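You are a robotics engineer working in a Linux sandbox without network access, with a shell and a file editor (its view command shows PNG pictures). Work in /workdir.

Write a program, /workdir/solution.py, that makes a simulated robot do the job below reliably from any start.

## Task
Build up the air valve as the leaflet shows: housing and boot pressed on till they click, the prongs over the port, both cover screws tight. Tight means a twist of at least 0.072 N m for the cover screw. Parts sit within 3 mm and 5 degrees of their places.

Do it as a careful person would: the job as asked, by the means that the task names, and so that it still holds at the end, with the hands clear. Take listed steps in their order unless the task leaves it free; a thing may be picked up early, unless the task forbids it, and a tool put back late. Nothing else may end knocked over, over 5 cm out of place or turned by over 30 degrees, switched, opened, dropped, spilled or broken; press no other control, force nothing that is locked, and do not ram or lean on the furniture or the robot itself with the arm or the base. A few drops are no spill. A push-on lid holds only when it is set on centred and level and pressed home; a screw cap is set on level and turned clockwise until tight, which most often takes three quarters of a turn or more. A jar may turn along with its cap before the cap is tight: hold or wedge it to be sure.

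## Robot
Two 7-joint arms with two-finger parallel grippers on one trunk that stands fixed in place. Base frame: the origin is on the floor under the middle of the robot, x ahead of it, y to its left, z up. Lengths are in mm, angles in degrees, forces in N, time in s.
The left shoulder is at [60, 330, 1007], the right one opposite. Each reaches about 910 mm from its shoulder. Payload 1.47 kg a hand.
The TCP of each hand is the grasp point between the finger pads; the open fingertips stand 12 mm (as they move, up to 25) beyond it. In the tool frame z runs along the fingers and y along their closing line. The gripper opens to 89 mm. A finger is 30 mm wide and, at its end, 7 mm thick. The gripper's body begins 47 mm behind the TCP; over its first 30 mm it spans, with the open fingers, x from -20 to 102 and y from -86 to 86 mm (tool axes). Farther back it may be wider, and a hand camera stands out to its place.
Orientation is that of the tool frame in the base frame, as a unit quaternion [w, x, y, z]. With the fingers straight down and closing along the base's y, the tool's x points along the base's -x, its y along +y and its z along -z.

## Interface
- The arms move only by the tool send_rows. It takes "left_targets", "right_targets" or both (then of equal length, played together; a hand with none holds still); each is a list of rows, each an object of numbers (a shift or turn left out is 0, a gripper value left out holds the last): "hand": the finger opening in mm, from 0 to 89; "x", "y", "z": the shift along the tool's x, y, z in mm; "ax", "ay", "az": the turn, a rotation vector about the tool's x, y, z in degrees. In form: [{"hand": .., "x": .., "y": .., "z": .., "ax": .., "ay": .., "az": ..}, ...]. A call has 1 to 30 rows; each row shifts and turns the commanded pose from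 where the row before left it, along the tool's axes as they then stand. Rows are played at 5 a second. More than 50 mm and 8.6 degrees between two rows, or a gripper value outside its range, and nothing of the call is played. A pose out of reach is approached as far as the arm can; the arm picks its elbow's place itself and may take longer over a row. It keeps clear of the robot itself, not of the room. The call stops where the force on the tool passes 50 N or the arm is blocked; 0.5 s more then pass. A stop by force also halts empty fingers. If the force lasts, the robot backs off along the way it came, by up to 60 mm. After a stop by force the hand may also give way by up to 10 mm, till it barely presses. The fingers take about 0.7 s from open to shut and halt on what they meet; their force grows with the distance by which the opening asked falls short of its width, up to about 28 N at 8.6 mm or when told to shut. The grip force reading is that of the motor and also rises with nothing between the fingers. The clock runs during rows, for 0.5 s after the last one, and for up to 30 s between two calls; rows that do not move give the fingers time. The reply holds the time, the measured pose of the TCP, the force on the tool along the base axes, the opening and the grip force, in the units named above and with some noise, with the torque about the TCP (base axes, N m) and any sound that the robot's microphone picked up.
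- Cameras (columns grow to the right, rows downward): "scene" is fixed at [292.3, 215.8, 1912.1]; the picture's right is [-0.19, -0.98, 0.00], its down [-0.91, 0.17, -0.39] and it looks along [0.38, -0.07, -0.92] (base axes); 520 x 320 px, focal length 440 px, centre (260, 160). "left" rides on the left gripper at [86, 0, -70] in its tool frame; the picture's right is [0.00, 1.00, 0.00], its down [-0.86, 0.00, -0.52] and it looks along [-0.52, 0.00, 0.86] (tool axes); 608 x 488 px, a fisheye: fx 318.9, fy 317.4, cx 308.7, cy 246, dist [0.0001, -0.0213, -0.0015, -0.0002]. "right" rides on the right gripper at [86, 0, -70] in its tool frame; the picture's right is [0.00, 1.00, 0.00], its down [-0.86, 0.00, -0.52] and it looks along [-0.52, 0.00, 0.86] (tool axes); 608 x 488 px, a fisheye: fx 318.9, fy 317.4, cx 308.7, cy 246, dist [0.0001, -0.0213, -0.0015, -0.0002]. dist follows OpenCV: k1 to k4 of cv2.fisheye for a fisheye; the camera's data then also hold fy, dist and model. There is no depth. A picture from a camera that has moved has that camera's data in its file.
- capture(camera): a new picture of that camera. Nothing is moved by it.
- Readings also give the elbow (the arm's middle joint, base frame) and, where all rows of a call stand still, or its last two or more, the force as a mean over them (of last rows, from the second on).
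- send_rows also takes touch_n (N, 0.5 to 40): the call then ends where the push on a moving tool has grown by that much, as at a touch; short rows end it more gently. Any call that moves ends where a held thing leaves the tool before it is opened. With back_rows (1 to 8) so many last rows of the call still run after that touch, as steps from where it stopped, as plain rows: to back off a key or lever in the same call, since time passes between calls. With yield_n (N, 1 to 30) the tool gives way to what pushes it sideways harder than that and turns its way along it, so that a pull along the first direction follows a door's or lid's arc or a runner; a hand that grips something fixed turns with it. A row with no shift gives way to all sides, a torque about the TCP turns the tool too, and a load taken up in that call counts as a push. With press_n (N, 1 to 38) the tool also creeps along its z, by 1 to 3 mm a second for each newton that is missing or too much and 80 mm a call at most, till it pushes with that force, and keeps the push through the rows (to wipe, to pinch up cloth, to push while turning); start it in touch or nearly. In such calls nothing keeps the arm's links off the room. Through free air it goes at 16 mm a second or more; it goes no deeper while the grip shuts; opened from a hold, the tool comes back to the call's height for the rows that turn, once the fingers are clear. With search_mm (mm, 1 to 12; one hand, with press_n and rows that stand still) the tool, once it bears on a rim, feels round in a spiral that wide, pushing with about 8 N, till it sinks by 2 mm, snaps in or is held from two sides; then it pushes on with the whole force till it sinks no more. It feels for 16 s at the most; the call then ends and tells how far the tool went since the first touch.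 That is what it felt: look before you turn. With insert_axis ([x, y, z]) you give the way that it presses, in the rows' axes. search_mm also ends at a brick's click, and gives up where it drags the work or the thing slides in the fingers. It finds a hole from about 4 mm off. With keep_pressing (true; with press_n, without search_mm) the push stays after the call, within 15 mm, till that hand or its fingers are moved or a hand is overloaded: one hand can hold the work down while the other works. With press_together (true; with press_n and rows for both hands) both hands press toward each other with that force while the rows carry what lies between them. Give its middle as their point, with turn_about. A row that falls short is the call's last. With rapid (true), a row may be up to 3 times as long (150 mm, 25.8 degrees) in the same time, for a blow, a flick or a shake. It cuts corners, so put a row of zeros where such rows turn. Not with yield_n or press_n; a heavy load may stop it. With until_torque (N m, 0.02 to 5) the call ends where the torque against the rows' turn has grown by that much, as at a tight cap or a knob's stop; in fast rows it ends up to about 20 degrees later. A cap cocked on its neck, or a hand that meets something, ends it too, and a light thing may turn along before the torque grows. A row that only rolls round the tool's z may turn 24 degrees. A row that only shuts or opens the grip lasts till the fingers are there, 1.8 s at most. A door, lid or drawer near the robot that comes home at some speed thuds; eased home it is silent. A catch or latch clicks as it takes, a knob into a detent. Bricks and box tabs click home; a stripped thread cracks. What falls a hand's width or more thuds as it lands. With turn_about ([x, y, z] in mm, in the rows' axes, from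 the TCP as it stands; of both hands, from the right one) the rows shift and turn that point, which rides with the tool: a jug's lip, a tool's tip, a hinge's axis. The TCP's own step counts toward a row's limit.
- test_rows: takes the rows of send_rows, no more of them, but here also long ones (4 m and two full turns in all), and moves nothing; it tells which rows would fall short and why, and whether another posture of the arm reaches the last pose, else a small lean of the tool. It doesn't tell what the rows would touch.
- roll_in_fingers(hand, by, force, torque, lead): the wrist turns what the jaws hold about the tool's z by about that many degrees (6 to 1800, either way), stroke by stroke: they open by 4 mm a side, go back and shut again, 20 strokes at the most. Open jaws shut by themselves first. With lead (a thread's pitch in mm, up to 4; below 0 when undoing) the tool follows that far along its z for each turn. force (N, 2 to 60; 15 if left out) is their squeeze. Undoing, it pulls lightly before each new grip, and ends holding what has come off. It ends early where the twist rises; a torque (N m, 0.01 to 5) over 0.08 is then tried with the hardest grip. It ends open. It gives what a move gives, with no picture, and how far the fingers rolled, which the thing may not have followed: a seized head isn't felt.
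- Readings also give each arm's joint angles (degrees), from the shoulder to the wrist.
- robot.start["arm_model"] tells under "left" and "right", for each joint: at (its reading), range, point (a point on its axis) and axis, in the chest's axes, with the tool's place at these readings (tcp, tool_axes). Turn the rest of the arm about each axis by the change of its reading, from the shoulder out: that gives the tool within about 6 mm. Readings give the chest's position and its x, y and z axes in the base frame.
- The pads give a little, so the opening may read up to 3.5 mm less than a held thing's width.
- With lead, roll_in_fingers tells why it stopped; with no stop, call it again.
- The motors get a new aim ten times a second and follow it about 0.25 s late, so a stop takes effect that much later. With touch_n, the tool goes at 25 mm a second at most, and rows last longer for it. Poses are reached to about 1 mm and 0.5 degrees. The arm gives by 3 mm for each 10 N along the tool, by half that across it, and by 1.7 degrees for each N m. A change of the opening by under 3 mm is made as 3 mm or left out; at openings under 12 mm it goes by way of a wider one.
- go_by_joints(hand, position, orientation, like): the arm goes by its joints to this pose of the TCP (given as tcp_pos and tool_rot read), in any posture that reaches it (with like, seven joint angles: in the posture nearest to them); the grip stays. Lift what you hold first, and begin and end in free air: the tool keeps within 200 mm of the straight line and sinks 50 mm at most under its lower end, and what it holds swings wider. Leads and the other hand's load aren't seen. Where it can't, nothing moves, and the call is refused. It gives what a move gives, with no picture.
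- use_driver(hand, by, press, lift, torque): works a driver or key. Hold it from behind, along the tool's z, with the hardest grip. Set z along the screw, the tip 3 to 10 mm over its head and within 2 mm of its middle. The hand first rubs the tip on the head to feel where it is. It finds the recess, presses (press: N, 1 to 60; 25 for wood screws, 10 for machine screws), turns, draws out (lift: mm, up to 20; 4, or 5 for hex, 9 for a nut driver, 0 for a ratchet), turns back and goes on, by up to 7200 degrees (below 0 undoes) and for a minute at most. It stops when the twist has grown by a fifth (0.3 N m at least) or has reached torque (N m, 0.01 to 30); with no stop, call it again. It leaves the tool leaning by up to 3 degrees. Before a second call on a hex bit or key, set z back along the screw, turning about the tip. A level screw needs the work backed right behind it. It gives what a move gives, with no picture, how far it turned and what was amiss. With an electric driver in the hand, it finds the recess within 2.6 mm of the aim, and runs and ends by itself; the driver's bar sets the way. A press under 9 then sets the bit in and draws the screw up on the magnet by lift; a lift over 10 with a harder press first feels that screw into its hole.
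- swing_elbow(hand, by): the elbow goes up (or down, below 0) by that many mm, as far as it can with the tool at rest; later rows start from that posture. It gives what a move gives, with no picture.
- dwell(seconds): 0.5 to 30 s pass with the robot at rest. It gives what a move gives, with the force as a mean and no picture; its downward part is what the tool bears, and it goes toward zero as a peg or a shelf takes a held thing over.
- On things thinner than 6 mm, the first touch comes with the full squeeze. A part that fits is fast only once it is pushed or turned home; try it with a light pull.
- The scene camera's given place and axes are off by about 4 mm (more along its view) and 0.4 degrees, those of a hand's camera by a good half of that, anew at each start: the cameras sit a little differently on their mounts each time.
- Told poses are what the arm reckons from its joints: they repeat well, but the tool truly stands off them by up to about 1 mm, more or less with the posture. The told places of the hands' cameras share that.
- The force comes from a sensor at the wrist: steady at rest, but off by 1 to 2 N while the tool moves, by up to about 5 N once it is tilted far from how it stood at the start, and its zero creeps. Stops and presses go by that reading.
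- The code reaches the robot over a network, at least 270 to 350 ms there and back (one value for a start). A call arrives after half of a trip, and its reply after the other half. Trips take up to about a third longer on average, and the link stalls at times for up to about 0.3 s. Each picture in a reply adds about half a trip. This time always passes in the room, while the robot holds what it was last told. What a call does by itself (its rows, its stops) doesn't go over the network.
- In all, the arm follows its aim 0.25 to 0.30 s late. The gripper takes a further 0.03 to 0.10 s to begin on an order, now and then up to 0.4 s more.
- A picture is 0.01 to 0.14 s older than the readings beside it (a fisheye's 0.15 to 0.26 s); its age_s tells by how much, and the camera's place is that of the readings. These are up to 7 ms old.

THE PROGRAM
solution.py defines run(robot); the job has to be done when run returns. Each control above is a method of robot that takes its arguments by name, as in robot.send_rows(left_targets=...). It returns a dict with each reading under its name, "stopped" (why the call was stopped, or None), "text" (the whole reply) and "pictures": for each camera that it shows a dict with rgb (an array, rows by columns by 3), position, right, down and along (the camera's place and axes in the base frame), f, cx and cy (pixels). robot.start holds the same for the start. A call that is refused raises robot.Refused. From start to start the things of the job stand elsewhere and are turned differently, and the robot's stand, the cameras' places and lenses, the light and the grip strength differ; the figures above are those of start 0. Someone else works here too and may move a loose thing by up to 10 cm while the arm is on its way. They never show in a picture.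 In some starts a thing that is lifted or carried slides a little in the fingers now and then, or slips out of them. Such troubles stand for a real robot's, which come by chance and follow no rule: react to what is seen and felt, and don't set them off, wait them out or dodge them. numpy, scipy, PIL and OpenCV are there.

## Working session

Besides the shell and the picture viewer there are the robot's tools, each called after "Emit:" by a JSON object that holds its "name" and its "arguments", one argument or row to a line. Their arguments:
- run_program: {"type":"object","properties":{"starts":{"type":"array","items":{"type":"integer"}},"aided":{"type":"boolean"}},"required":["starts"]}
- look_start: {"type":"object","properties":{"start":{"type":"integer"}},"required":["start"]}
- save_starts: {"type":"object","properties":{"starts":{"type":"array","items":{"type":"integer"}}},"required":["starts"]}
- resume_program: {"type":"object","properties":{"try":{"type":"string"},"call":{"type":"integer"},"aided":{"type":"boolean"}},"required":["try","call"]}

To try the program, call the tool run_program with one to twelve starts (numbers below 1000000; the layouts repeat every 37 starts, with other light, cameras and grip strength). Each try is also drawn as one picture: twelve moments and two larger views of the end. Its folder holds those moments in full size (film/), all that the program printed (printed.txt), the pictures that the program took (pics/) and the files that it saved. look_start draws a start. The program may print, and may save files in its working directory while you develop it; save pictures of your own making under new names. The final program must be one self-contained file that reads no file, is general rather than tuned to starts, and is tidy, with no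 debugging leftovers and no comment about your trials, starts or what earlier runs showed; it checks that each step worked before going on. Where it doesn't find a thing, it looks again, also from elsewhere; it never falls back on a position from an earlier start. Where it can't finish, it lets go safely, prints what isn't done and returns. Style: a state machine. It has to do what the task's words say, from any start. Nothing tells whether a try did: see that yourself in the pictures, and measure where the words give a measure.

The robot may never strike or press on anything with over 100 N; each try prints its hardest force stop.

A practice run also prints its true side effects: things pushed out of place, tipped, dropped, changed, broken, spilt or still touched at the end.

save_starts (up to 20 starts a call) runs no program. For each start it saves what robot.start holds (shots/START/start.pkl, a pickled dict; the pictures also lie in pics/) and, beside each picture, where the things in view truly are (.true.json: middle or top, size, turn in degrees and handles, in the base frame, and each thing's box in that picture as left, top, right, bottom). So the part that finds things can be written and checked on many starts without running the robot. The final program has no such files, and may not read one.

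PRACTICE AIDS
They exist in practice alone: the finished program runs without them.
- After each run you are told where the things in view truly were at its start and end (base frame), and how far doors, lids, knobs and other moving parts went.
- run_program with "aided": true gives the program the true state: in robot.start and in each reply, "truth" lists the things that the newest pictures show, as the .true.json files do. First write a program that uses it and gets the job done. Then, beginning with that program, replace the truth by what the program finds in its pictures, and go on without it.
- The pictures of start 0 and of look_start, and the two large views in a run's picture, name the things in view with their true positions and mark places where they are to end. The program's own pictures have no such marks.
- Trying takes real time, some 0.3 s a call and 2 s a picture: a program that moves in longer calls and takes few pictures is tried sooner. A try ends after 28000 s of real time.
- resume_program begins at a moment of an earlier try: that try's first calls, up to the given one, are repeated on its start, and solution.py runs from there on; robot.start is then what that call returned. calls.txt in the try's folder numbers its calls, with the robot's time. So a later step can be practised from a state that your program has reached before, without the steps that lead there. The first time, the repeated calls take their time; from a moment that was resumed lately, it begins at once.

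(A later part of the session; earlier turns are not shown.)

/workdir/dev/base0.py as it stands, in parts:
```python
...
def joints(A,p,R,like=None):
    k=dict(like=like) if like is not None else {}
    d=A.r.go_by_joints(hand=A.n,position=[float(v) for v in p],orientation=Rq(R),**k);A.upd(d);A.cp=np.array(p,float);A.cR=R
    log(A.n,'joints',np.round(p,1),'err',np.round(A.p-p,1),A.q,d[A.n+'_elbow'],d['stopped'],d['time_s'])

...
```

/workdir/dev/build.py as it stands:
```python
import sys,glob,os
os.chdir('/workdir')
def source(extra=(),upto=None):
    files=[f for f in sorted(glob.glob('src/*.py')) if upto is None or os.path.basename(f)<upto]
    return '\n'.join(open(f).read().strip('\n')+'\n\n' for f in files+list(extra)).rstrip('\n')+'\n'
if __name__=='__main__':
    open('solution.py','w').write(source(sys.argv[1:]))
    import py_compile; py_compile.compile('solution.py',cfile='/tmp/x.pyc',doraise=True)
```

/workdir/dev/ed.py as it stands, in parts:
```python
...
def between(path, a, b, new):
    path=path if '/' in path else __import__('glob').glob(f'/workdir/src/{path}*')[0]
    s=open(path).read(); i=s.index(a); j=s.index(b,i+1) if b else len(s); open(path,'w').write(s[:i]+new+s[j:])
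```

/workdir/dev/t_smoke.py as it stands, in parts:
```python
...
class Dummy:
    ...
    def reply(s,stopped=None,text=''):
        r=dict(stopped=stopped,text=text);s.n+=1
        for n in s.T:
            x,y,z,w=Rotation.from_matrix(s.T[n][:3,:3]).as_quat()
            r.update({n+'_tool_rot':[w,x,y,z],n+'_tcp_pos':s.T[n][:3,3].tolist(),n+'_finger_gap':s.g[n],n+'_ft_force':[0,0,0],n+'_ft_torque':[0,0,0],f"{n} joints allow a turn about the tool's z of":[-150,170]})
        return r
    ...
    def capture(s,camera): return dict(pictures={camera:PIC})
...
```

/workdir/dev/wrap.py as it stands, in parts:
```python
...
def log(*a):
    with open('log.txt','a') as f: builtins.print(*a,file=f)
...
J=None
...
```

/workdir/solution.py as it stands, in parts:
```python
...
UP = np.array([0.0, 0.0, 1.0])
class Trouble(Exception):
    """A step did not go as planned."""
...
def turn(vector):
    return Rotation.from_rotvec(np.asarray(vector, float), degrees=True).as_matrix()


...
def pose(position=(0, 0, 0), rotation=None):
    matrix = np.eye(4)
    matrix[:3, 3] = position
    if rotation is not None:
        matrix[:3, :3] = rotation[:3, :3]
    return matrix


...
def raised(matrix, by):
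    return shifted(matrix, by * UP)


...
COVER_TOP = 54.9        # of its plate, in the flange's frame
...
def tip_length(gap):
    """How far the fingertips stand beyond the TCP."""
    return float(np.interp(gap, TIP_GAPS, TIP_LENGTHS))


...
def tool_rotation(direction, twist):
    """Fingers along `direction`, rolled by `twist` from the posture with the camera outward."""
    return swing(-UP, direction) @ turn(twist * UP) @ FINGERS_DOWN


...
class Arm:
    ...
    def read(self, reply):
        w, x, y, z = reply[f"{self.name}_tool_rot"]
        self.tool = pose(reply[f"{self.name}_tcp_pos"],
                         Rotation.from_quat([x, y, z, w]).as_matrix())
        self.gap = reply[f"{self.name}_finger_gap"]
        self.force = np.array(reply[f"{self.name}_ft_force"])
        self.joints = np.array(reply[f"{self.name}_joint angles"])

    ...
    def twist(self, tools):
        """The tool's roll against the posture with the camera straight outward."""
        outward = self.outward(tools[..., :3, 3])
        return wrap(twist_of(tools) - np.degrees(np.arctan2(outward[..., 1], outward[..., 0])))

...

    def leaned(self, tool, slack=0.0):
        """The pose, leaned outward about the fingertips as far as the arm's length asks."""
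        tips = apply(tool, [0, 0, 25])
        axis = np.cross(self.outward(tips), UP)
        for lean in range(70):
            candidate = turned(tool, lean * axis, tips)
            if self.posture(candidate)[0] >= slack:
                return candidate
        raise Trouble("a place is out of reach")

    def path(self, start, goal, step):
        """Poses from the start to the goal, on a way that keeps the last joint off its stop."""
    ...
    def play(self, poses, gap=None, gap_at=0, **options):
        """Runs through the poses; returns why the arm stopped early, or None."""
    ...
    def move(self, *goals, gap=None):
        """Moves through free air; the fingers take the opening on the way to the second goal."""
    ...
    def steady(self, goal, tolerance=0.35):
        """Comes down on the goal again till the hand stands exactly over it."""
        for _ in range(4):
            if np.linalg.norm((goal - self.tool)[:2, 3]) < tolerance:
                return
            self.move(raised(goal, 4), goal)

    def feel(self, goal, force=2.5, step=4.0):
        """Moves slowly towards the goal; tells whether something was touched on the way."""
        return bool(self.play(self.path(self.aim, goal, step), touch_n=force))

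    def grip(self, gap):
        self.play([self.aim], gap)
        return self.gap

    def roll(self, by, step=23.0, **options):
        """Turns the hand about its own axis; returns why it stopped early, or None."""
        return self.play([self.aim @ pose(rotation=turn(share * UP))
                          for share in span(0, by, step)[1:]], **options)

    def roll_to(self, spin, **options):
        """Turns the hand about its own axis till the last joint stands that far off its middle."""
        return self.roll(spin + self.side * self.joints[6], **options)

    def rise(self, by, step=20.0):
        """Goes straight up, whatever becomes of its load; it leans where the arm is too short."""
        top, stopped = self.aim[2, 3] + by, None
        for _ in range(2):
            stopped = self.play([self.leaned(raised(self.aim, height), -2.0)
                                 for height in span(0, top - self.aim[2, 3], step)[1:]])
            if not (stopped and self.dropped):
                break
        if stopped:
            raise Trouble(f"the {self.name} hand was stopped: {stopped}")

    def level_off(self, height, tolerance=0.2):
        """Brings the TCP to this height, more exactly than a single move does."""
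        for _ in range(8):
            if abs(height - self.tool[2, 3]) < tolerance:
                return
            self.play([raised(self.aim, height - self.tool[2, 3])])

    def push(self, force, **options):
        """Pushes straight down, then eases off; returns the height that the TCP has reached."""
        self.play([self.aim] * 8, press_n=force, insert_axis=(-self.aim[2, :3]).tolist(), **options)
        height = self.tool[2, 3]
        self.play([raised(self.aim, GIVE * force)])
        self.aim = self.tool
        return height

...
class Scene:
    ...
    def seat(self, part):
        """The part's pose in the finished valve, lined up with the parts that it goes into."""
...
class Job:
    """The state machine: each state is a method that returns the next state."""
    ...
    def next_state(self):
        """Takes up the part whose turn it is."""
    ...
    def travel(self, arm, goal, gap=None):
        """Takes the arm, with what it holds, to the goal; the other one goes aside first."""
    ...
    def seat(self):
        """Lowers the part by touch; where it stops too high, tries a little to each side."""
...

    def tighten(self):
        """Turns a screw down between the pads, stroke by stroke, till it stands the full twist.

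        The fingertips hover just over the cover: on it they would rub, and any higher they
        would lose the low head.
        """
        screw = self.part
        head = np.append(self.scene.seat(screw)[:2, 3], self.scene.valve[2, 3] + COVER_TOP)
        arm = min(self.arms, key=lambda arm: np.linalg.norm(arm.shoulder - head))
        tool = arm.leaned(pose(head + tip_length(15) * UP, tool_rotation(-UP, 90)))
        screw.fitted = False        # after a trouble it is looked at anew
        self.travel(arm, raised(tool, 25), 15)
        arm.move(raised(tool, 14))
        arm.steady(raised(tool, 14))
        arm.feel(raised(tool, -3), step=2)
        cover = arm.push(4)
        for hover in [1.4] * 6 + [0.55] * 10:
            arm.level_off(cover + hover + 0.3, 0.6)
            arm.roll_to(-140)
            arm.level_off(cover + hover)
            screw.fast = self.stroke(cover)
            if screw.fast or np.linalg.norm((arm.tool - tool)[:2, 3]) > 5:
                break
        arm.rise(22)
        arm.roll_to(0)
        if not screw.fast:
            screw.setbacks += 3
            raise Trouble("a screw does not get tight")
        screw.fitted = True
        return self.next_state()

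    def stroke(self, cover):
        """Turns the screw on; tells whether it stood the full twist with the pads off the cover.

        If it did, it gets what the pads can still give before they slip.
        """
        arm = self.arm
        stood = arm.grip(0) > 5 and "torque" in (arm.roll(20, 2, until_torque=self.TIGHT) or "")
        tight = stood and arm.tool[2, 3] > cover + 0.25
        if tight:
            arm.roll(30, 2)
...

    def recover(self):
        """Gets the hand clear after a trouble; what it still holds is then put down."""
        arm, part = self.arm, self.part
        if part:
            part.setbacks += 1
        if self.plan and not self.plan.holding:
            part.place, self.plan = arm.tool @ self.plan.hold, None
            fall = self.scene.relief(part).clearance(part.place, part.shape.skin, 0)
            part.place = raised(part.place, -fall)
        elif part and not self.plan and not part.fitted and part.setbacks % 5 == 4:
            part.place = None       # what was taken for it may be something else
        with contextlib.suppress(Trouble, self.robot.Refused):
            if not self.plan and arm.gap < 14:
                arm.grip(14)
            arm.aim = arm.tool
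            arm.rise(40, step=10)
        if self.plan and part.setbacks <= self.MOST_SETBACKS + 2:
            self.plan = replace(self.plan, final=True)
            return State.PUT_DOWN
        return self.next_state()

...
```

```bash
cd /workdir; cat dev/ed.py; cat dev/mk.py; cat /tmp/exp_t.py; cat dev/par.sh; cat dev/t_plan2.py; cat dev/t_smoke.py
```

```text
def sub(path, a, b):
    path=path if '/' in path else __import__('glob').glob(f'/workdir/src/{path}*')[0]
    s=open(path).read(); assert s.count(a)==1, (path,s.count(a),a); open(path,'w').write(s.replace(a,b,1))
def between(path, a, b, new):
    path=path if '/' in path else __import__('glob').glob(f'/workdir/src/{path}*')[0]
    s=open(path).read(); i=s.index(a); j=s.index(b,i+1) if b else len(s); open(path,'w').write(s[:i]+new+s[j:])
"""mk.py [rundir stateindex] [--stop 'expr']: build solution.py with the dev wrapper"""
import sys,pickle,base64,subprocess,os
os.chdir('/workdir');a=sys.argv[1:];stop='None'
if '--stop' in a: i=a.index('--stop');stop='lambda job,name: '+a[i+1];a=a[:i]+a[i+2:]
state='None'
if a:
    st=pickle.load(open(f'{a[0]}/data.pkl','rb'))['states'][int(a[1])]
    if len(a)>2: st['state']=a[2]
    state=repr(base64.b64encode(pickle.dumps(st)).decode());print('resume at call',st['n'],st['state'])
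open('/tmp/state.py','w').write(f'STATE={state}\nSTOP={stop}\n')
subprocess.run(['python3','dev/build.py','/tmp/state.py','dev/wrap.py'],check=True)
_stroke=Job.stroke;DONE=[0]
def stroke(self,cover):
    r=_stroke(self,cover);A=self.arm
    if r and not DONE[0]:
        DONE[0]=1
        for h in (0.3,0.8,1.2,1.6,2.0,2.4,2.8,3.2):
            A.level_off(cover+h+0.3,0.6);A.roll_to(-60);A.level_off(cover+h);log('  EXP hover',h)
            A.grip(0);A.roll(20,2,until_torque=0.08);A.roll(20,2,until_torque=0.03);A.grip(14)
    return r
Job.stroke=stroke
#!/bin/bash
export OMP_NUM_THREADS=1; cd /workdir
python3 $1 $(seq 0 2 36) > /tmp/s0.txt 2>&1 & python3 $1 $(seq 1 2 36) > /tmp/s1.txt 2>&1; wait; sort -n -s -k1,1 /tmp/s0.txt /tmp/s1.txt
exec(open('/workdir/dev/data.py').read())
def desc(p,pl,B): return f" {'seat' if pl.final else 'RELAY'}({pl.arm.name[0]} s{p.sites.index(pl.site)} tau{angle(pl.hold[:3,2],-UP):.0f} pt{angle(pl.pick[:3,2],-UP):.0f} tw{twist_of(pl.pick):.0f}>{twist_of(pl.target):.0f} o{pl.opening-pl.site.width:.0f} c{pl.cost:.1f}"+(')' if pl.final else f" ->t{tilt_of(pl.goal):.0f} {(pl.goal[:2,3]-B[:2]).round().astype(int)})")
def rested(p,goal):
    tl=tilt_of(goal);ft=p.rests[min(p.rests,key=lambda r:abs(r-tl))];c=apply(goal,p.shape.centre);lo=apply(goal,p.shape.skin)[:,2].min()
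    g=turned(goal,unit(np.cross(UP,goal[:3,2]))*(ft-tl),c);return raised(g,lo-apply(g,p.shape.skin)[:,2].min())
if __name__=='__main__':
  only=os.environ.get('ONLY','');lim=float(os.environ.get('LIM',7))
  for k in map(int,sys.argv[1:]):
    job=true_scene(k);sc=job.scene;B=sc.board[:3,3]
    for p in sc.parts:
        if only in p.name:
            t0=time.time();o=f"{k} B{B[0]:.0f},{B[1]:.0f} {p.name.split()[-1]} t{tilt_of(p.place):.0f} b{bearing(p.place[:3,2]) if tilt_of(p.place)>2 else 0:.0f} {(p.place[:2,3]-B[:2]).round().astype(int)}";show=False
            for i in range(4):
                pl=Planner(p,sc.seat(p),sc.relief(p),job.arms).plan()
                if not pl: o+=' NONE';show=True;break
                o+=desc(p,pl,B);show|=pl.cost>lim or not pl.final
                if pl.final: break
                p.place=rested(p,pl.goal)
            if show: print(o,f'{time.time()-t0:.0f}s',flush=True)
        p.place=sc.seat(p);p.fitted=True
"""runs the state machine on a kinematic dummy with vision stubbed, to catch typos"""
exec(open('/workdir/dev/data.py').read())
import random
k=int(sys.argv[1]);random.seed(k);job=true_scene(k);SC=job.scene
d=load_run('037_start35');S=d['shots'][20];PIC=dict(S['pic'],rgb=cv2.imread(S['png'])[...,::-1].copy())
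class Dummy:
    start=FR.start
    class Refused(Exception): pass
    def __init__(s): s.T={a.name:a.home.copy() for a in job.arms};s.g={'left':89,'right':89};s.n=0
    def reply(s,stopped=None,text=''):
        r=dict(stopped=stopped,text=text);s.n+=1
        for n in s.T:
            x,y,z,w=Rotation.from_matrix(s.T[n][:3,:3]).as_quat()
            r.update({n+'_tool_rot':[w,x,y,z],n+'_tcp_pos':s.T[n][:3,3].tolist(),n+'_finger_gap':s.g[n],n+'_ft_force':[0,0,0],n+'_ft_torque':[0,0,0],f"{n} joints allow a turn about the tool's z of":[-150,170]})
        return r
    def send_rows(s,left_targets=None,right_targets=None,**o):
        n='left' if left_targets else 'right';rows=left_targets or right_targets;assert 1<=len(rows)<=30
        assert set(o)<={'touch_n','press_n','insert_axis','search_mm','until_torque','yield_n'},o
        for r in rows:
            assert all(type(v) is float for v in r.values()),r
            sh=[r[a] for a in 'xyz'];ro=[r['a'+a] for a in 'xyz'];assert np.linalg.norm(sh)<=50 and np.linalg.norm(ro)<=8.6,r
            s.T[n]=s.T[n]@pose(sh,turn(ro))
            if 'hand' in r:
                s.g[n]=r['hand'];fr=sys._getframe(1)
                while fr and fr.f_code.co_name not in('pick','holds_twist'): fr=fr.f_back
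                if fr and fr.f_code.co_name=='holds_twist': s.g[n]=max(s.g[n],8.5)
                elif fr and r['hand']==fr.f_locals['plan'].site.ask and random.random()<.93: s.g[n]=fr.f_locals['plan'].site.width-(1 if r['hand'] else 0)
        if 'touch_n' in o and CUR[0]!='drag' and random.random()<.5 and sys._getframe(3).f_code.co_name!='travel':
            s.T[n]=raised(s.T[n],random.choice([2,2,3,4,5,12]));return s.reply('touch')
        if 'until_torque' in o and random.random()<.7: return s.reply('the torque grew')
        return s.reply(text='snap' if 'press_n' in o and random.random()<.7 else '')
    def roll_in_fingers(s,**k): return s.reply(random.choice([None,'twist']))
    def go_by_joints(s,hand,**k): return s.reply()
    def capture(s,camera): return dict(pictures={camera:PIC})
R=Dummy();J=Job(R)
for a in J.arms: a.read(R.reply());a.aim=a.tool
TRUE={p:p.place for p in SC.things}
def orient(): J.scene=SC;return J.next_state()
J.orient=orient
classify=lambda v,b:v
class Finder:
    def __init__(s,part,*a): s.part=part
    def examine(s,*a): return Sighting(s.part.place,1,1.2 if s.part is J.part else 0)
    def refine(s,pl,*a): return Sighting(pl,1,1.2)
def search(views):
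    for p in SC.things:
        if p.place is None: p.place=TRUE[p]
SC.search=search
pose_in_hand=lambda sh,h,v:(h,.5)
SC.on_valve=lambda part,views: SC.seat(part)
fit=lambda sh,g,*a,**k:(g,np.ones(100))
CUR=[None];exec(open('dev/t_plan2.py').read().split('\n',2)[2].split('if __name__')[0])
for st in State:
    if st is not State.DONE:
        def w(f,name):
            def g():
                CUR[0]=name;print(name,J.part and J.part.name.split()[-1],J.part and J.part.shape is SCREW and J.part.place is not None and ((J.part.place[:3,3]-SC.board[:3,3]).round(1),round(tilt_of(J.part.place)),round(bearing(J.part.place[:3,2]))) or '',end='; ',flush=True);p=J.part;r=f()
                if name=='put_down': p.place=rested(p,p.place);p.place=raised(p.place,-SC.relief(p).clearance(p.place,p.shape.skin,0))
                return r
            return g
        setattr(J,st.name.lower(),w(getattr(J,st.name.lower()),st.name.lower()))
t0=time.time();J.run();print(R.n,'calls',round(time.time()-t0),'s')
```

```bash
cd /workdir; cat src/g_plan.py; cat src/e_bench.py
```

```text
# ------------------------------------------------------------------------------------ planning

CAMERA_PLACE = np.array([86.0, 0.0, -70.0])
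BACK_OF_HAND = [(-27, 27, -51, 51, -100, -82), (-32, 32, -50, 50, -122, -100),
                (-38, 38, -48, 48, -150, -122), (-42, 42, -42, 42, -285, -150),
                (-58, 0, -13, 13, -126, -82), (45, 110, -20, 20, -125, -50)]
UNDERSIDE = 48 * unit(lattice([-1, -0.4, 0.4, 1], [-1, -0.4, 0.4, 1], [-0.7]))      # of a link
ABOVE_LOOSE_THINGS = 835.0


@functools.cache
def hand_points(gap):
    """Points close together on the fingers, and far apart on the rest of the hand."""
    boxes = np.vstack([gripper_boxes(gap), BACK_OF_HAND])
    fingers = boxes[:, 5] > -5
    return (np.vstack([box_points(box, 2.5, edges_only=True) for box in boxes[fingers]]),
            np.vstack([box_points(box, 12) for box in boxes[~fingers]]))


@functools.cache
def hand_corners(gap):
    boxes = [*gripper_boxes(gap), *BACK_OF_HAND]
    return np.vstack([box_points(box + np.array([1, -1, 0, 0, 1, -1]), 50) for box in boxes])


def lowest_finger(tool, gap):
    return apply(tool, hand_points(round(gap))[0])[:, 2].min()


def forearm_clearance(arm, relief, tools):
    """How far the wrist and the forearm stay above everything at these poses."""
    back, wrist, forearm = arm.wrist(tools)
    spine = [(back + wrist) / 2] + [wrist - along * forearm for along in range(0, 200, 45)]
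    points = np.stack(spine, -2)[..., None, :] + UNDERSIDE
    return (points[..., 2] - relief.height(points, 16)).min((-1, -2))


def crowding(relief, tools, gaps, sink):
    """How tight it is for the hand at these poses; infinite where it runs into something."""
    cost = np.zeros(len(tools))
    for kind, margin, penalty in ((0, 0, np.inf), (1, 1, np.inf), (0, 1, 5.0), (1, 3, 5.0),
                                  (0, 3, 1.5), (0, 6, 0.5), (1, 6, 2.0), (1, 16, 1.0)):
        points = np.vstack([hand_points(round(gap))[kind] for gap in gaps])
        left = np.flatnonzero(np.isfinite(cost))
        cost[left[relief.clearance(tools[left], points, margin) < 3 * kind - sink]] += penalty
    return cost


def cheapest(arm, relief, tools, costs, gaps, rise, sink):
    """The index and the whole cost of the best of the tool poses; the arm can also rise there."""
    best, order = (None, np.inf), np.flatnonzero(tools[:, 2, 2] < 0.1)
    order = order[relief.clearance(tools[order], hand_corners(round(max(gaps))), 0) > -sink]
    if not len(order):
        return best
    costs = (np.zeros(len(tools)) + costs)[order] + arm.effort_of_lift(tools[order], rise)
    costs[forearm_clearance(arm, relief, tools[order]) < 8] = np.inf
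    for batch in np.array_split(np.argsort(costs), 1 + len(costs) // 12):
        batch = batch[costs[batch] < best[1]]
        if not len(batch):
            break
        total = costs[batch] + crowding(relief, tools[order[batch]], gaps, sink)
        if total.min() < best[1]:
            best = (order[batch[total.argmin()]], total.min())
    return best


def turns_from(tools, other):
    """By how many degrees each of the poses is turned against the other."""
    trace = np.sum(tools[:, :3, :3] * other[:3, :3], (1, 2))
    return np.degrees(np.arccos(np.clip((trace - 1) / 2, -1, 1)))


def flipped(shape):
    return pose(shape.height * UP, turn([180, 0, 0]))


def spun(place, step):
    """The pose turned about its own axis, in steps that begin with its y axis level."""
    level = bearing(np.cross(place[2, :3], UP)) if tilt_of(place) % 180 > 1 else 0
    return np.array([place @ pose(rotation=turn((spin + level + 90) * UP))
                     for spin in range(0, 360, step)])


@dataclass
class Plan:
    """How a part gets from where it lies to its seat, or to a better place to take it from."""
    arm: Arm
    site: Site | Pinch
    hold: np.ndarray            # the part's pose in the tool's frame
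    cost: float
    pick: np.ndarray = None     # the tool's pose at the grasp
    opening: float = 0.0
    goal: np.ndarray = None     # the part's pose when it is let go
    final: bool = False

    @property
    def target(self):
        return self.goal @ inverse(self.hold)

    @property
    def holding(self):
        """Whether the closed fingers still have the part between them."""
        site = self.site
        least, most = (1, site.width + 10) if isinstance(site, Pinch) else (
            site.width - 4.5, site.width + 3)
        return (site.ask - 1 if site.ask else least) < self.arm.gap < most and not self.arm.dropped


def best_of(plans, complete, within=-0.2):
    """The plans completed, the cheapest first; those much dearer than that one are left out."""
    done, least = [], np.inf
    for plan in sorted(filter(None, plans), key=lambda plan: plan.cost):
        if plan.cost > least + within:
            break
        if plan := complete(plan):
            done.append(plan)
            least = min(least, plan.cost)
    return sorted(done, key=lambda plan: plan.cost)


class Planner:
    """Chooses arm, grasp and goal for a part, against a relief of everything else."""

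    DEAD_END = 30.0     # the cost of a resting place from which the part cannot be fitted at once

    def __init__(self, part, seat, relief, arms):
        self.part, self.seat, self.relief, self.arms = part, seat, relief, arms
        self.grasps = [Plan(arm, site, inverse(tool), min(rank, 2 + rank / 3) + cost)
                       for rank, site in enumerate(part.sites)
                       for tool, cost in site.tools(part.shape) for arm in arms]

    def poses_like(self, place, step=10):
        """All poses of the part that look the same as this one."""
        return spun(place, step) if self.part.shape.round else place[None]

    def starts(self, place, skews=()):
        """The poses that the part can be taken to have, once the pads have closed on it."""
        poses, centre = self.poses_like(place), apply(place, self.part.shape.centre)
        if skews:
            return np.array([turned(start, skew * UP, centre)
                             for start in poses if abs(start[2, 1]) < 0.2 for skew in skews])
        return np.vstack([poses, poses @ flipped(self.part.shape)] if self.part.reversible
                         else [poses])

    def taking(self, plan, starts):
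        """The plan, completed with the best way to take the part; None if there is none."""
        tools, width, best = starts @ inverse(plan.hold), plan.site.width, None
        costs = sum(3 * np.clip(1 - turns_from(tools, failed) / 50, 0, 1)
                    for failed in self.part.shunned)
        for room, least, penalty in ((1.5, 12, 5), (5, 14, 0), (2.6, 14, 2)):
            opening = max(width + 2 * room, least)
            index, cost = cheapest(plan.arm, self.relief, tools, plan.cost + costs + penalty,
                                   (width, opening), 12, 1.0)
            if index is not None and (not best or cost < best.cost):
                best = replace(plan, pick=tools[index], opening=opening, cost=cost)
            if not best or best.cost < plan.cost + 2:
                break
        return best

    def toward(self, plan, goals, costs, rise, sink):
        """The plan, completed with the best of the goals; None if the hand can take none."""
        index, cost = cheapest(plan.arm, self.relief, goals @ inverse(plan.hold), plan.cost + costs,
                               (plan.site.width + 2,), rise, sink)
        return None if index is None else replace(plan, goal=goals[index], cost=cost)

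    def to_seat(self, plan, near=None):
        """The plan, completed with the seat; with `near`, the tool stays close to that pose."""
        goals = self.poses_like(self.seat, 5)
        costs = 0.0 if near is None else turns_from(goals @ inverse(plan.hold), near) / 10
        plan = self.toward(plan, goals, costs, self.part.lead_in, self.part.leeway - 0.5)
        return plan and replace(plan, final=True)

    def fittings(self):
        return [self.to_seat(plan) for plan in self.grasps if isinstance(plan.site, Site)]

    def direct(self, place):
        """The best plan that takes the part from this place straight to its seat."""
        taking = functools.partial(self.taking, starts=self.starts(place))
        return next(iter(best_of(self.fittings, taking)), None)

    def rests(self):
        """Poses in which to let the part go on a free spot, and what fitting it then costs."""
        shape, goals, costs = self.part.shape, [], []
        yaws = [0] if shape.round else range(0, 360, 20)
        for rank, spot in enumerate(self.relief.free_spots(min(shape.radius, 36) + 3, 5)):
            onward = {}
            for tilt in set(self.part.rests.values()):
                plans = [self.direct(shifted(s, spot)) for s in stances(shape, [tilt], yaws, 20)]
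                dear = [plan.cost if plan else self.DEAD_END for plan in plans]
                onward[tilt] = ndimage.uniform_filter1d(np.array(dear), 3, mode="wrap")
            for tilt, rest in self.part.rests.items():
                for stance, cost in zip(stances(shape, [tilt], yaws, 20),
                                        itertools.cycle(onward[rest])):
                    place = shifted(stance, spot)
                    if self.relief.clearance(place, shape.skin, 5) > -1:
                        goals.append(self.poses_like(place, 10 if rest == 0 else 90))
                        costs += [cost + 0.5 * rank + abs(tilt - rest) / 8] * len(goals[-1])
        return np.vstack(goals or [np.zeros((0, 4, 4))]), np.array(costs)

    def to_rest(self, plan):
        """The plan, completed with a free spot to put the part down on."""
        goals, costs = self.rests
        nearness = np.linalg.norm((goals - plan.pick @ plan.hold)[:, :2, 3], axis=1) < 50
        return self.toward(plan, goals, costs + 10 * nearness * (costs >= self.DEAD_END), 15, 1.0)

    def relay(self):
        """The best plan that takes the part to a free spot."""
        starts = {site: self.starts(self.part.place, site.skews) for site in self.part.sites}
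        takings = best_of(self.grasps, lambda plan: self.taking(plan, starts[plan.site]), 5)
        return next(iter(best_of(takings, self.to_rest)), None)

    def plan(self, dearest=9.0):
        """A plan straight to the seat or, where that is awkward, one by way of a free spot."""
        direct = self.direct(self.part.place)
        if direct and direct.cost < dearest:
            return direct
        relay = self.relay()
        return relay if relay and (not direct or relay.cost < direct.cost - 1) else direct

    def drag(self, arm, with_screw):
        """The cost and the tool poses of a stroke that draws a screw out to the arm's side.

        The shut fingers come down beyond its head, as far as the relief `with_screw` lets them.
        """
        head, way = apply(self.part.place, [0, 0, 16]), arm.side * with_screw.board[:3, 1]
        blades, costs, tips = [], [], hand_points(0)[0][hand_points(0)[0][:, 2] > 10]
        for lean, toward, twist in lattice(span(10, 55, 3), span(20, 90, 5), span(-20, 40, 10)):
            along = turn(lean * np.cross(heading(-arm.side * toward), UP)) @ -UP
            rotation = tool_rotation(along, -arm.side * twist)
            for inset in (2, 5, 9, 16):
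                edge = rotation @ [inset - 16, -6.5 * arm.side, tip_length(0)]
                height = self.relief.height(head) - (tips @ rotation[2]).min()
                if height + edge[2] < self.relief.height(head) + 3:
                    blades.append(pose([*(head - edge)[:2], height], rotation))
                    costs.append(15 * abs(rotation[2, 1]) + 12 / inset)
        blades, best = np.array(blades), (np.inf, [])
        for beyond in (15, 10, 6):
            tools = blades - (pose(beyond * way) - np.eye(4))
            lift = -with_screw.clearance(tools, tips, 0)
            tools[:, 2, 3] += lift
            index, cost = cheapest(arm, self.relief, tools, np.where(
                lift < 4.5, costs + 0.5 * lift + 25 / beyond, np.inf), (0,), 8, 0.5)
            if cost < best[0]:
                best, above = (cost, [tools[index]]), lift[index] * UP
        cost, stroke = best
        for distance in np.arange(5, 110 - (head - with_screw.board[:3, 3]) @ way, 15):
            if stroke:
                tools = blades + (pose(distance * way + above) - np.eye(4))
                turns = turns_from(tools, stroke[-1])
                index, _ = cheapest(arm, self.relief, tools,
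                                    np.where(turns < 12, costs + turns / 6, np.inf), (0,), 8, 0.5)
                if index is None:
                    break
                stroke.append(tools[index])
        return cost + 20 / max(len(stroke) - 1, 1e-9), stroke

    def press(self):
        """The arm and the tool's pose with which the fingertips bear on the part at its seat."""
        top = apply(self.part.place, self.part.shape.height * UP)
        seats = self.poses_like(pose([*top[:2], self.seat[2, 3]], self.seat))
        options = [(cost + effort, arm, tool)
                   for grasp, cost in self.part.press.tools(self.part.shape)
                   for arm in self.arms
                   for tool, effort in zip(seats @ grasp, arm.effort_of_lift(seats @ grasp, 8))]
        return min(options, key=lambda option: option[0])[1:]


def lookouts(arm, relief, points, count):
    """Tool poses from which the arm's camera sees the points well, from different sides."""
    centre = points.mean(0)
    outward, tools, costs = arm.outward(centre), [], []
    for distance, (lean, aside), twist in itertools.product(
            (75, 105, 135, 175, 220), [(0, 0), (10, 0), (20, 0), (30, 0), (40, 0), (30, 50),
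                                       (30, -50)], range(-120, 121, 20)):
        along = turn(lean * np.cross(heading(bearing(outward) + aside), UP)) @ -UP
        tools.append(pose(centre - distance * along,
                          tool_rotation(along, bearing(outward) + twist)))
        costs.append(distance / 40 + abs(aside) / 50)
    tools = np.array(tools)
    costs = costs + arm.effort(tools)
    fingers, rest = hand_points(round(OPEN))
    costs[relief.clearance(tools, np.vstack([fingers[::3], rest]), 16) < 12] = np.inf
    eyes = tools[:, :3, :3] @ CAMERA_PLACE + tools[:, :3, 3]
    for i in np.flatnonzero(np.isfinite(costs)):
        costs[i] += 6 * relief.hides(points, eyes[i]).mean()
    sights, chosen = unit(eyes - centre), []
    while len(chosen) < count and np.isfinite(costs.min()):
        best = costs.argmin()
        chosen.append(tools[best])
        costs += 4 * np.clip(1 - angles(sights, sights[best]) / 42, 0, 1)
        costs += abs(arm.twist(tools) - arm.twist(tools[best])) / 200
    return chosen


def route(arm, relief, goal, gap, load):
    """Poses over the hand and over the goal between which it and its load clear everything."""
    points = np.vstack([load, *(group[::2] for opening in {round(arm.gap), round(gap)}
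                                for group in hand_points(opening))])
    ends, distance = np.array([arm.aim, goal]), np.linalg.norm((goal - arm.aim)[:2, 3])
    small = distance < 12 and turns_from(ends, goal)[0] < 12
    margin, needed = (1, min(3, relief.clearance(ends, points, 1).min() - 1)) if small else (10, 9)
    lowest = ends[:, 2, 3].min()
    if distance > 50:
        lowest = max(lowest, ABOVE_LOOSE_THINGS - (ends[:, 2, :3] @ points.T).min())
    for height in np.arange(lowest, lowest + 350, 20):
        up, over = (arm.leaned(raised(end, max(height - end[2, 3], 0)), -1.0) for end in ends)
        across = [arm.leaned(tool, -2.0) for tool in (up, *arm.path(up, over, 14))]
        if relief.clearance(np.array(across), points, margin).min() >= needed:
            return up, over
    raise Trouble("no free way was found")

# ----------------------------------------------------------------------------------- the bench

BENCH = (-186, 180, -520, 520)      # where loose things are looked for, in the board's frame


def disc(radius):
    return cv2.getStructuringElement(cv2.MORPH_ELLIPSE, (2 * radius + 1,) * 2)


class Relief:
    """A height map in cells of 1 mm: the table and the things on it."""

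    def __init__(self, board, clouds):
        self.board, self.origin = board, np.round(board[:2, 3]) - [400, 700]
        self.z = np.full((800, 1400), TABLE_TOP, np.float32)
        for cloud in clouds:
            np.maximum.at(self.z, self.cells(cloud), cloud[:, 2].astype(np.float32))
        self.z = cv2.morphologyEx(self.z, cv2.MORPH_CLOSE, np.ones((3, 3), np.uint8))
        self.padded = {0: self.z}

    def cells(self, points):
        return tuple(np.clip(points[..., i] - self.origin[i] + 0.5, 0, size - 1).astype(int)
                     for i, size in enumerate(self.z.shape))

    def height(self, points, margin=0):
        """The greatest height within the margin of each point; with a negative one, the least."""
        if margin not in self.padded:
            spread = cv2.dilate if margin > 0 else cv2.erode
            self.padded[margin] = spread(self.z, disc(abs(margin)))
        return self.padded[margin][self.cells(points)]

    def clearance(self, places, points, margin):
        """How far the points, carried to each of the poses, stay above everything."""
        world = points @ places[..., :3, :3].swapaxes(-1, -2) + places[..., None, :3, 3]
        return (world[..., 2] - self.height(world, margin)).min(-1)

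    def hides(self, points, eye):
        rays = points[:, None] + unit(eye - points)[:, None] * np.r_[2:30:2, 30:170:5][:, None]
        return (self.height(rays) > rays[..., 2] + 1.5).any(1)

    def free_spots(self, radius, count):
        """Level places of the bench with the most room round them, near the robot if possible."""
        level = np.zeros(self.z.shape, np.uint8)
        spots = apply(self.board, lattice(np.arange(BENCH[0] - 30, 70), np.arange(-400, 400), [0]))
        level[self.cells(spots)] = 1
        level[cv2.morphologyEx(self.z, cv2.MORPH_GRADIENT, disc(1)) > 1.5] = 0
        spots = apply(self.board, lattice(span(BENCH[0] + 32, 40, 6), span(-330, 330, 6), [0]))
        room = cv2.distanceTransform(level, cv2.DIST_L2, 5)[self.cells(spots)]
        spots[:, 2] = self.height(spots)
        worth = (np.minimum(room, radius + 25) - 0.1 * (self.height(spots, 60) - TABLE_TOP)
                 - 0.04 * np.hypot(np.maximum(abs(spots[:, 0] - 520) - 40, 0), 0.4 * spots[:, 1]))
        worth[(room < radius) | (spots[:, 2] > BOARD_TOP + 1.5)] = -np.inf
        chosen = []
        while len(chosen) < count and np.isfinite(worth.max()):
            chosen.append(spots[worth.argmax()])
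            worth[np.linalg.norm(spots - chosen[-1], axis=1) < 90] = -np.inf
        return chosen
```

```bash
cd /workdir; grep -h "feel 0" runs/038_start*/log.txt | sed 's/.*F \[//; s/\].*//' | awk '{print int($3+100.5)-100}' | sort -n | uniq -c; grep -n "roll_to\|level_off\|\.joints\|\.force" src/*.py dev/wrap.py | cut -c1-150
```

```text
      1 -2
      4 -1
     72 0
     54 1
      8 2
      1 3
      1 6
src/d_arm.py:51:        self.force = np.array(reply[f"{self.name}_ft_force"])
src/d_arm.py:52:        self.joints = np.array(reply[f"{self.name}_joint angles"])
src/d_arm.py:184:    def roll_to(self, spin, **options):
src/d_arm.py:186:        return self.roll(spin + self.side * self.joints[6], **options)
src/d_arm.py:199:    def level_off(self, height, tolerance=0.2):
src/d_arm.py:227:        if abs(self.joints[[0, 2]]).max() > 100:
src/h_job.py:582:            arm.level_off(cover + hover + 0.3, 0.6)
src/h_job.py:583:            arm.roll_to(-140)
src/h_job.py:584:            arm.level_off(cover + hover)
src/h_job.py:589:        arm.roll_to(0)
src/h_job.py:607:            arm.roll_to(140, until_torque=0.2)
dev/wrap.py:53:        log(f"#{len(STATES)-1} {name.upper()} {p.name if p else ''} call {J.robot.n} t {J.robot.t:.0f} j {J.arm.joints[:3].astype(int)}
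dev/wrap.py:77:def _(r,A,goal,*a,**k): log('   feel',int(r),'tool-goal',(A.tool-goal)[:3,3],'F',A.force,'gap',A.gap)
dev/wrap.py:80:    if 'press_n' in k: log('   pressed',k['press_n'],'d',(A.tool-poses[-1])[:3,3],'z',round(A.tool[2,3],2),'F',A.force,'gap',A.gap,'t',
dev/wrap.py:83:    if CUR[0]!='orient': log('   parked',r,A.joints)
dev/wrap.py:90:    if CUR[0]=='tighten' and gap==0: log('   grip',r,rel(A),'F',A.force,'t',round(J.robot.t))
dev/wrap.py:95:    if k or by==30: log('    roll',round(by),r and r[11:17]+r[30:50],A.gap,rel(A),'F',A.force,'T',A.reply[A.name+'_ft_torque'])
```

```bash
cd /workdir; cat > /tmp/e1.py <<'E'
import sys; sys.path.insert(0,'dev'); from ed import *
between('h_job','    def tighten(self):','    def recover(self):','''    def tighten(self):
        """Turns a screw down between the pads, stroke by stroke, till it stands the full twist."""
        screw = self.part
        head = np.append(self.scene.seat(screw)[:2, 3], self.scene.valve[2, 3] + COVER_TOP)
        arm = min(self.arms, key=lambda arm: np.linalg.norm(arm.shoulder - head))
        tool = arm.leaned(pose(head + tip_length(15) * UP, tool_rotation(-UP, 90)), -1, 0.25)
        screw.fitted = False        # after a trouble it is looked at anew
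        self.travel(arm, raised(tool, 25), 15)
        arm.move(raised(tool, 14))
        arm.steady(raised(tool, 14))
        arm.feel(raised(tool, -3), step=2)
        back = -90 * ((150 + arm.spin) // 90)       # square to the cover, the pads clear its boss
        start, spin = raised(tool, 4) @ pose(rotation=turn(back * UP)), arm.spin + back
        for _ in range(16):
            arm.rise(4)
            arm.roll(spin - arm.spin)
            arm.play([start])
            if self.stroke() or np.linalg.norm((arm.tool - tool)[:2, 3]) > 5:
                break
        arm.rise(22)
        arm.roll(-arm.spin)
        if not screw.fast:
            screw.setbacks += 3
            raise Trouble("a screw does not get tight")
        screw.fitted = True
        return self.next_state()

    def stroke(self):
        """Turns the screw on by one stroke; tells whether it needs no more.

        The fingertips hover just over the cover: pressed on it they would rub, and any higher
        they would lose the low head. A screw that stands the full twist then gets what the pads
        can still give before they slip.
        """
        arm, unloaded = self.arm, self.arm.force[2]
        light = max(unloaded + 3.5, 3.0)
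        arm.level_off(arm.push(light) + 0.25)
        stood = arm.grip(0) > 5 and "torque" in (arm.roll(20, 2, until_torque=self.TIGHT) or "")
        tight = stood and arm.force[2] < unloaded + 2.5
        if tight:
            arm.roll(30, 2, press_n=light)
        elif not stood:
            arm.roll(150 - arm.spin, until_torque=0.2)
        self.part.fast |= tight
        done = tight and arm.gap > 5
        arm.grip(14)
        return done

''')
between('d_arm','    def roll_to(self','    def rise(self','')
sub('d_arm','''        self.joints = np.array(reply[f"{self.name}_joint angles"])
''','''        self.joints = np.array(reply[f"{self.name}_joint angles"])
        self.spin = -self.side * self.joints[6]     # of the last joint, about the tool's z
''')
sub('d_arm','def leaned(self, tool, slack=0.0):','def leaned(self, tool, slack=0.0, step=1.0):')
sub('d_arm','for lean in range(70):','for lean in np.arange(0, 70, step):')
sub('d_arm','''        self.play([self.aim] * 8, press_n=force, insert_axis''','''        self.play([self.aim] * 8, press_n=force, insert_axis''')
E
python3 /tmp/e1.py; cat > /tmp/exp_t.py <<'E'
_stroke=Job.stroke
def yaws(tag):
    d=J.robot.capture(camera='scene')
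    log('     YAW',tag,[(t['yaw'],t['centre'][2]) for t in d.get('truth',[]) if t['name'].endswith('cover screw')])
def stroke(self):
    r=_stroke(self);A=self.arm
    yaws('after stroke')
    if r:
        for thr in (0.09,0.11):
            A.rise(4);A.roll(-50);A.level_off(A.push(4)+0.25);A.grip(0);log('  EXP',thr);A.roll(20,2,until_torque=thr);yaws('test');A.roll(30,2,press_n=4);A.grip(14);yaws('slip')
        A.rise(4);A.roll(-50);A.push(4);A.grip(0);A.roll(-60,2,press_n=4);A.grip(14);yaws('undone')
        A.rise(4);A.roll(60);A.roll(-90);A.level_off(A.push(4)+0.25);A.grip(0)
        for thr in (0.04,0.04,0.04,0.04): A.roll(60,1,until_torque=thr);yaws('redo')
        A.roll(30,2,press_n=4);A.grip(14);yaws('slip')
    return r
Job.stroke=stroke
E
python3 dev/mk.py runs/038_start64 76 --stop "name!='tighten'"; cat /tmp/exp_t.py >> solution.py; python3 -c "import ast;ast.parse(open('solution.py').read())"
```

```text
resume at call 615 tighten
```

Emit:
{"name": "resume_program", "arguments": {
  "try": "038_start64",
  "call": 615,
  "aided": true
}}

```text
start 64: the program ran to its end; ended at 1891 s after 421 calls; force stops 0; side effects: none; picture: runs/042_start64/film.png
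truly, at the start (base frame, mm): inlet spring middle [608.0, 163.0, 767.0], turned 114.0 degrees; inlet poppet middle [603.0, 82.0, 770.0], turned 1.0 degrees; fibre gasket middle [640.0, 295.0, 761.0], turned -90.0 degrees; piston spring middle [757.0, 252.0, 770.0], turned 14.0 degrees; valve piston middle [836.0, 278.0, 763.0], turned -74.0 degrees; rubber buffer middle [757.0, -272.0, 759.0], turned -90.0 degrees; thrust ring middle [757.0, -338.0, 762.0], turned -90.0 degrees; top cover middle [743.0, -170.0, 767.0], turned -90.0 degrees; plunger middle [695.0, -272.0, 771.0], turned -90.0 degrees; piston housing middle [737.0, 145.0, 780.0], turned -90.0 degrees; dust boot middle [623.0, -410.0, 750.0], turned 0.0 degrees; cross screwdriver middle [620.0, -245.0, 767.0], turned -90.0 degrees; mounted air valve middle [693.0, -20.0, 802.0], turned -90.0 degrees
truly, at the end (base frame, mm): valve piston middle [700.0, -19.0, 888.0], turned -101.0 degrees; thrust ring middle [700.0, -19.0, 905.0], turned -67.0 degrees; top cover middle [693.0, -20.0, 912.0], turned -89.0 degrees; plunger middle [695.0, -272.0, 771.0], turned -90.0 degrees; piston housing middle [697.0, -20.0, 872.0], turned -89.0 degrees; cover screw middle [701.0, 27.0, 900.0], turned 68.0 degrees; cover screw middle [703.0, -66.0, 903.0], turned 71.0 degrees; dust boot middle [623.0, -410.0, 750.0], turned 0.0 degrees; mounted air valve middle [693.0, -19.0, 802.0], turned -91.0 degrees; valve board middle [695.0, -20.0, 752.0], turned -90.0 degrees; cross screwdriver middle [620.0, -245.0, 767.0], turned -90.0 degrees; valve leaflet middle [966.0, -76.0, 873.0], turned -91.0 degrees
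```

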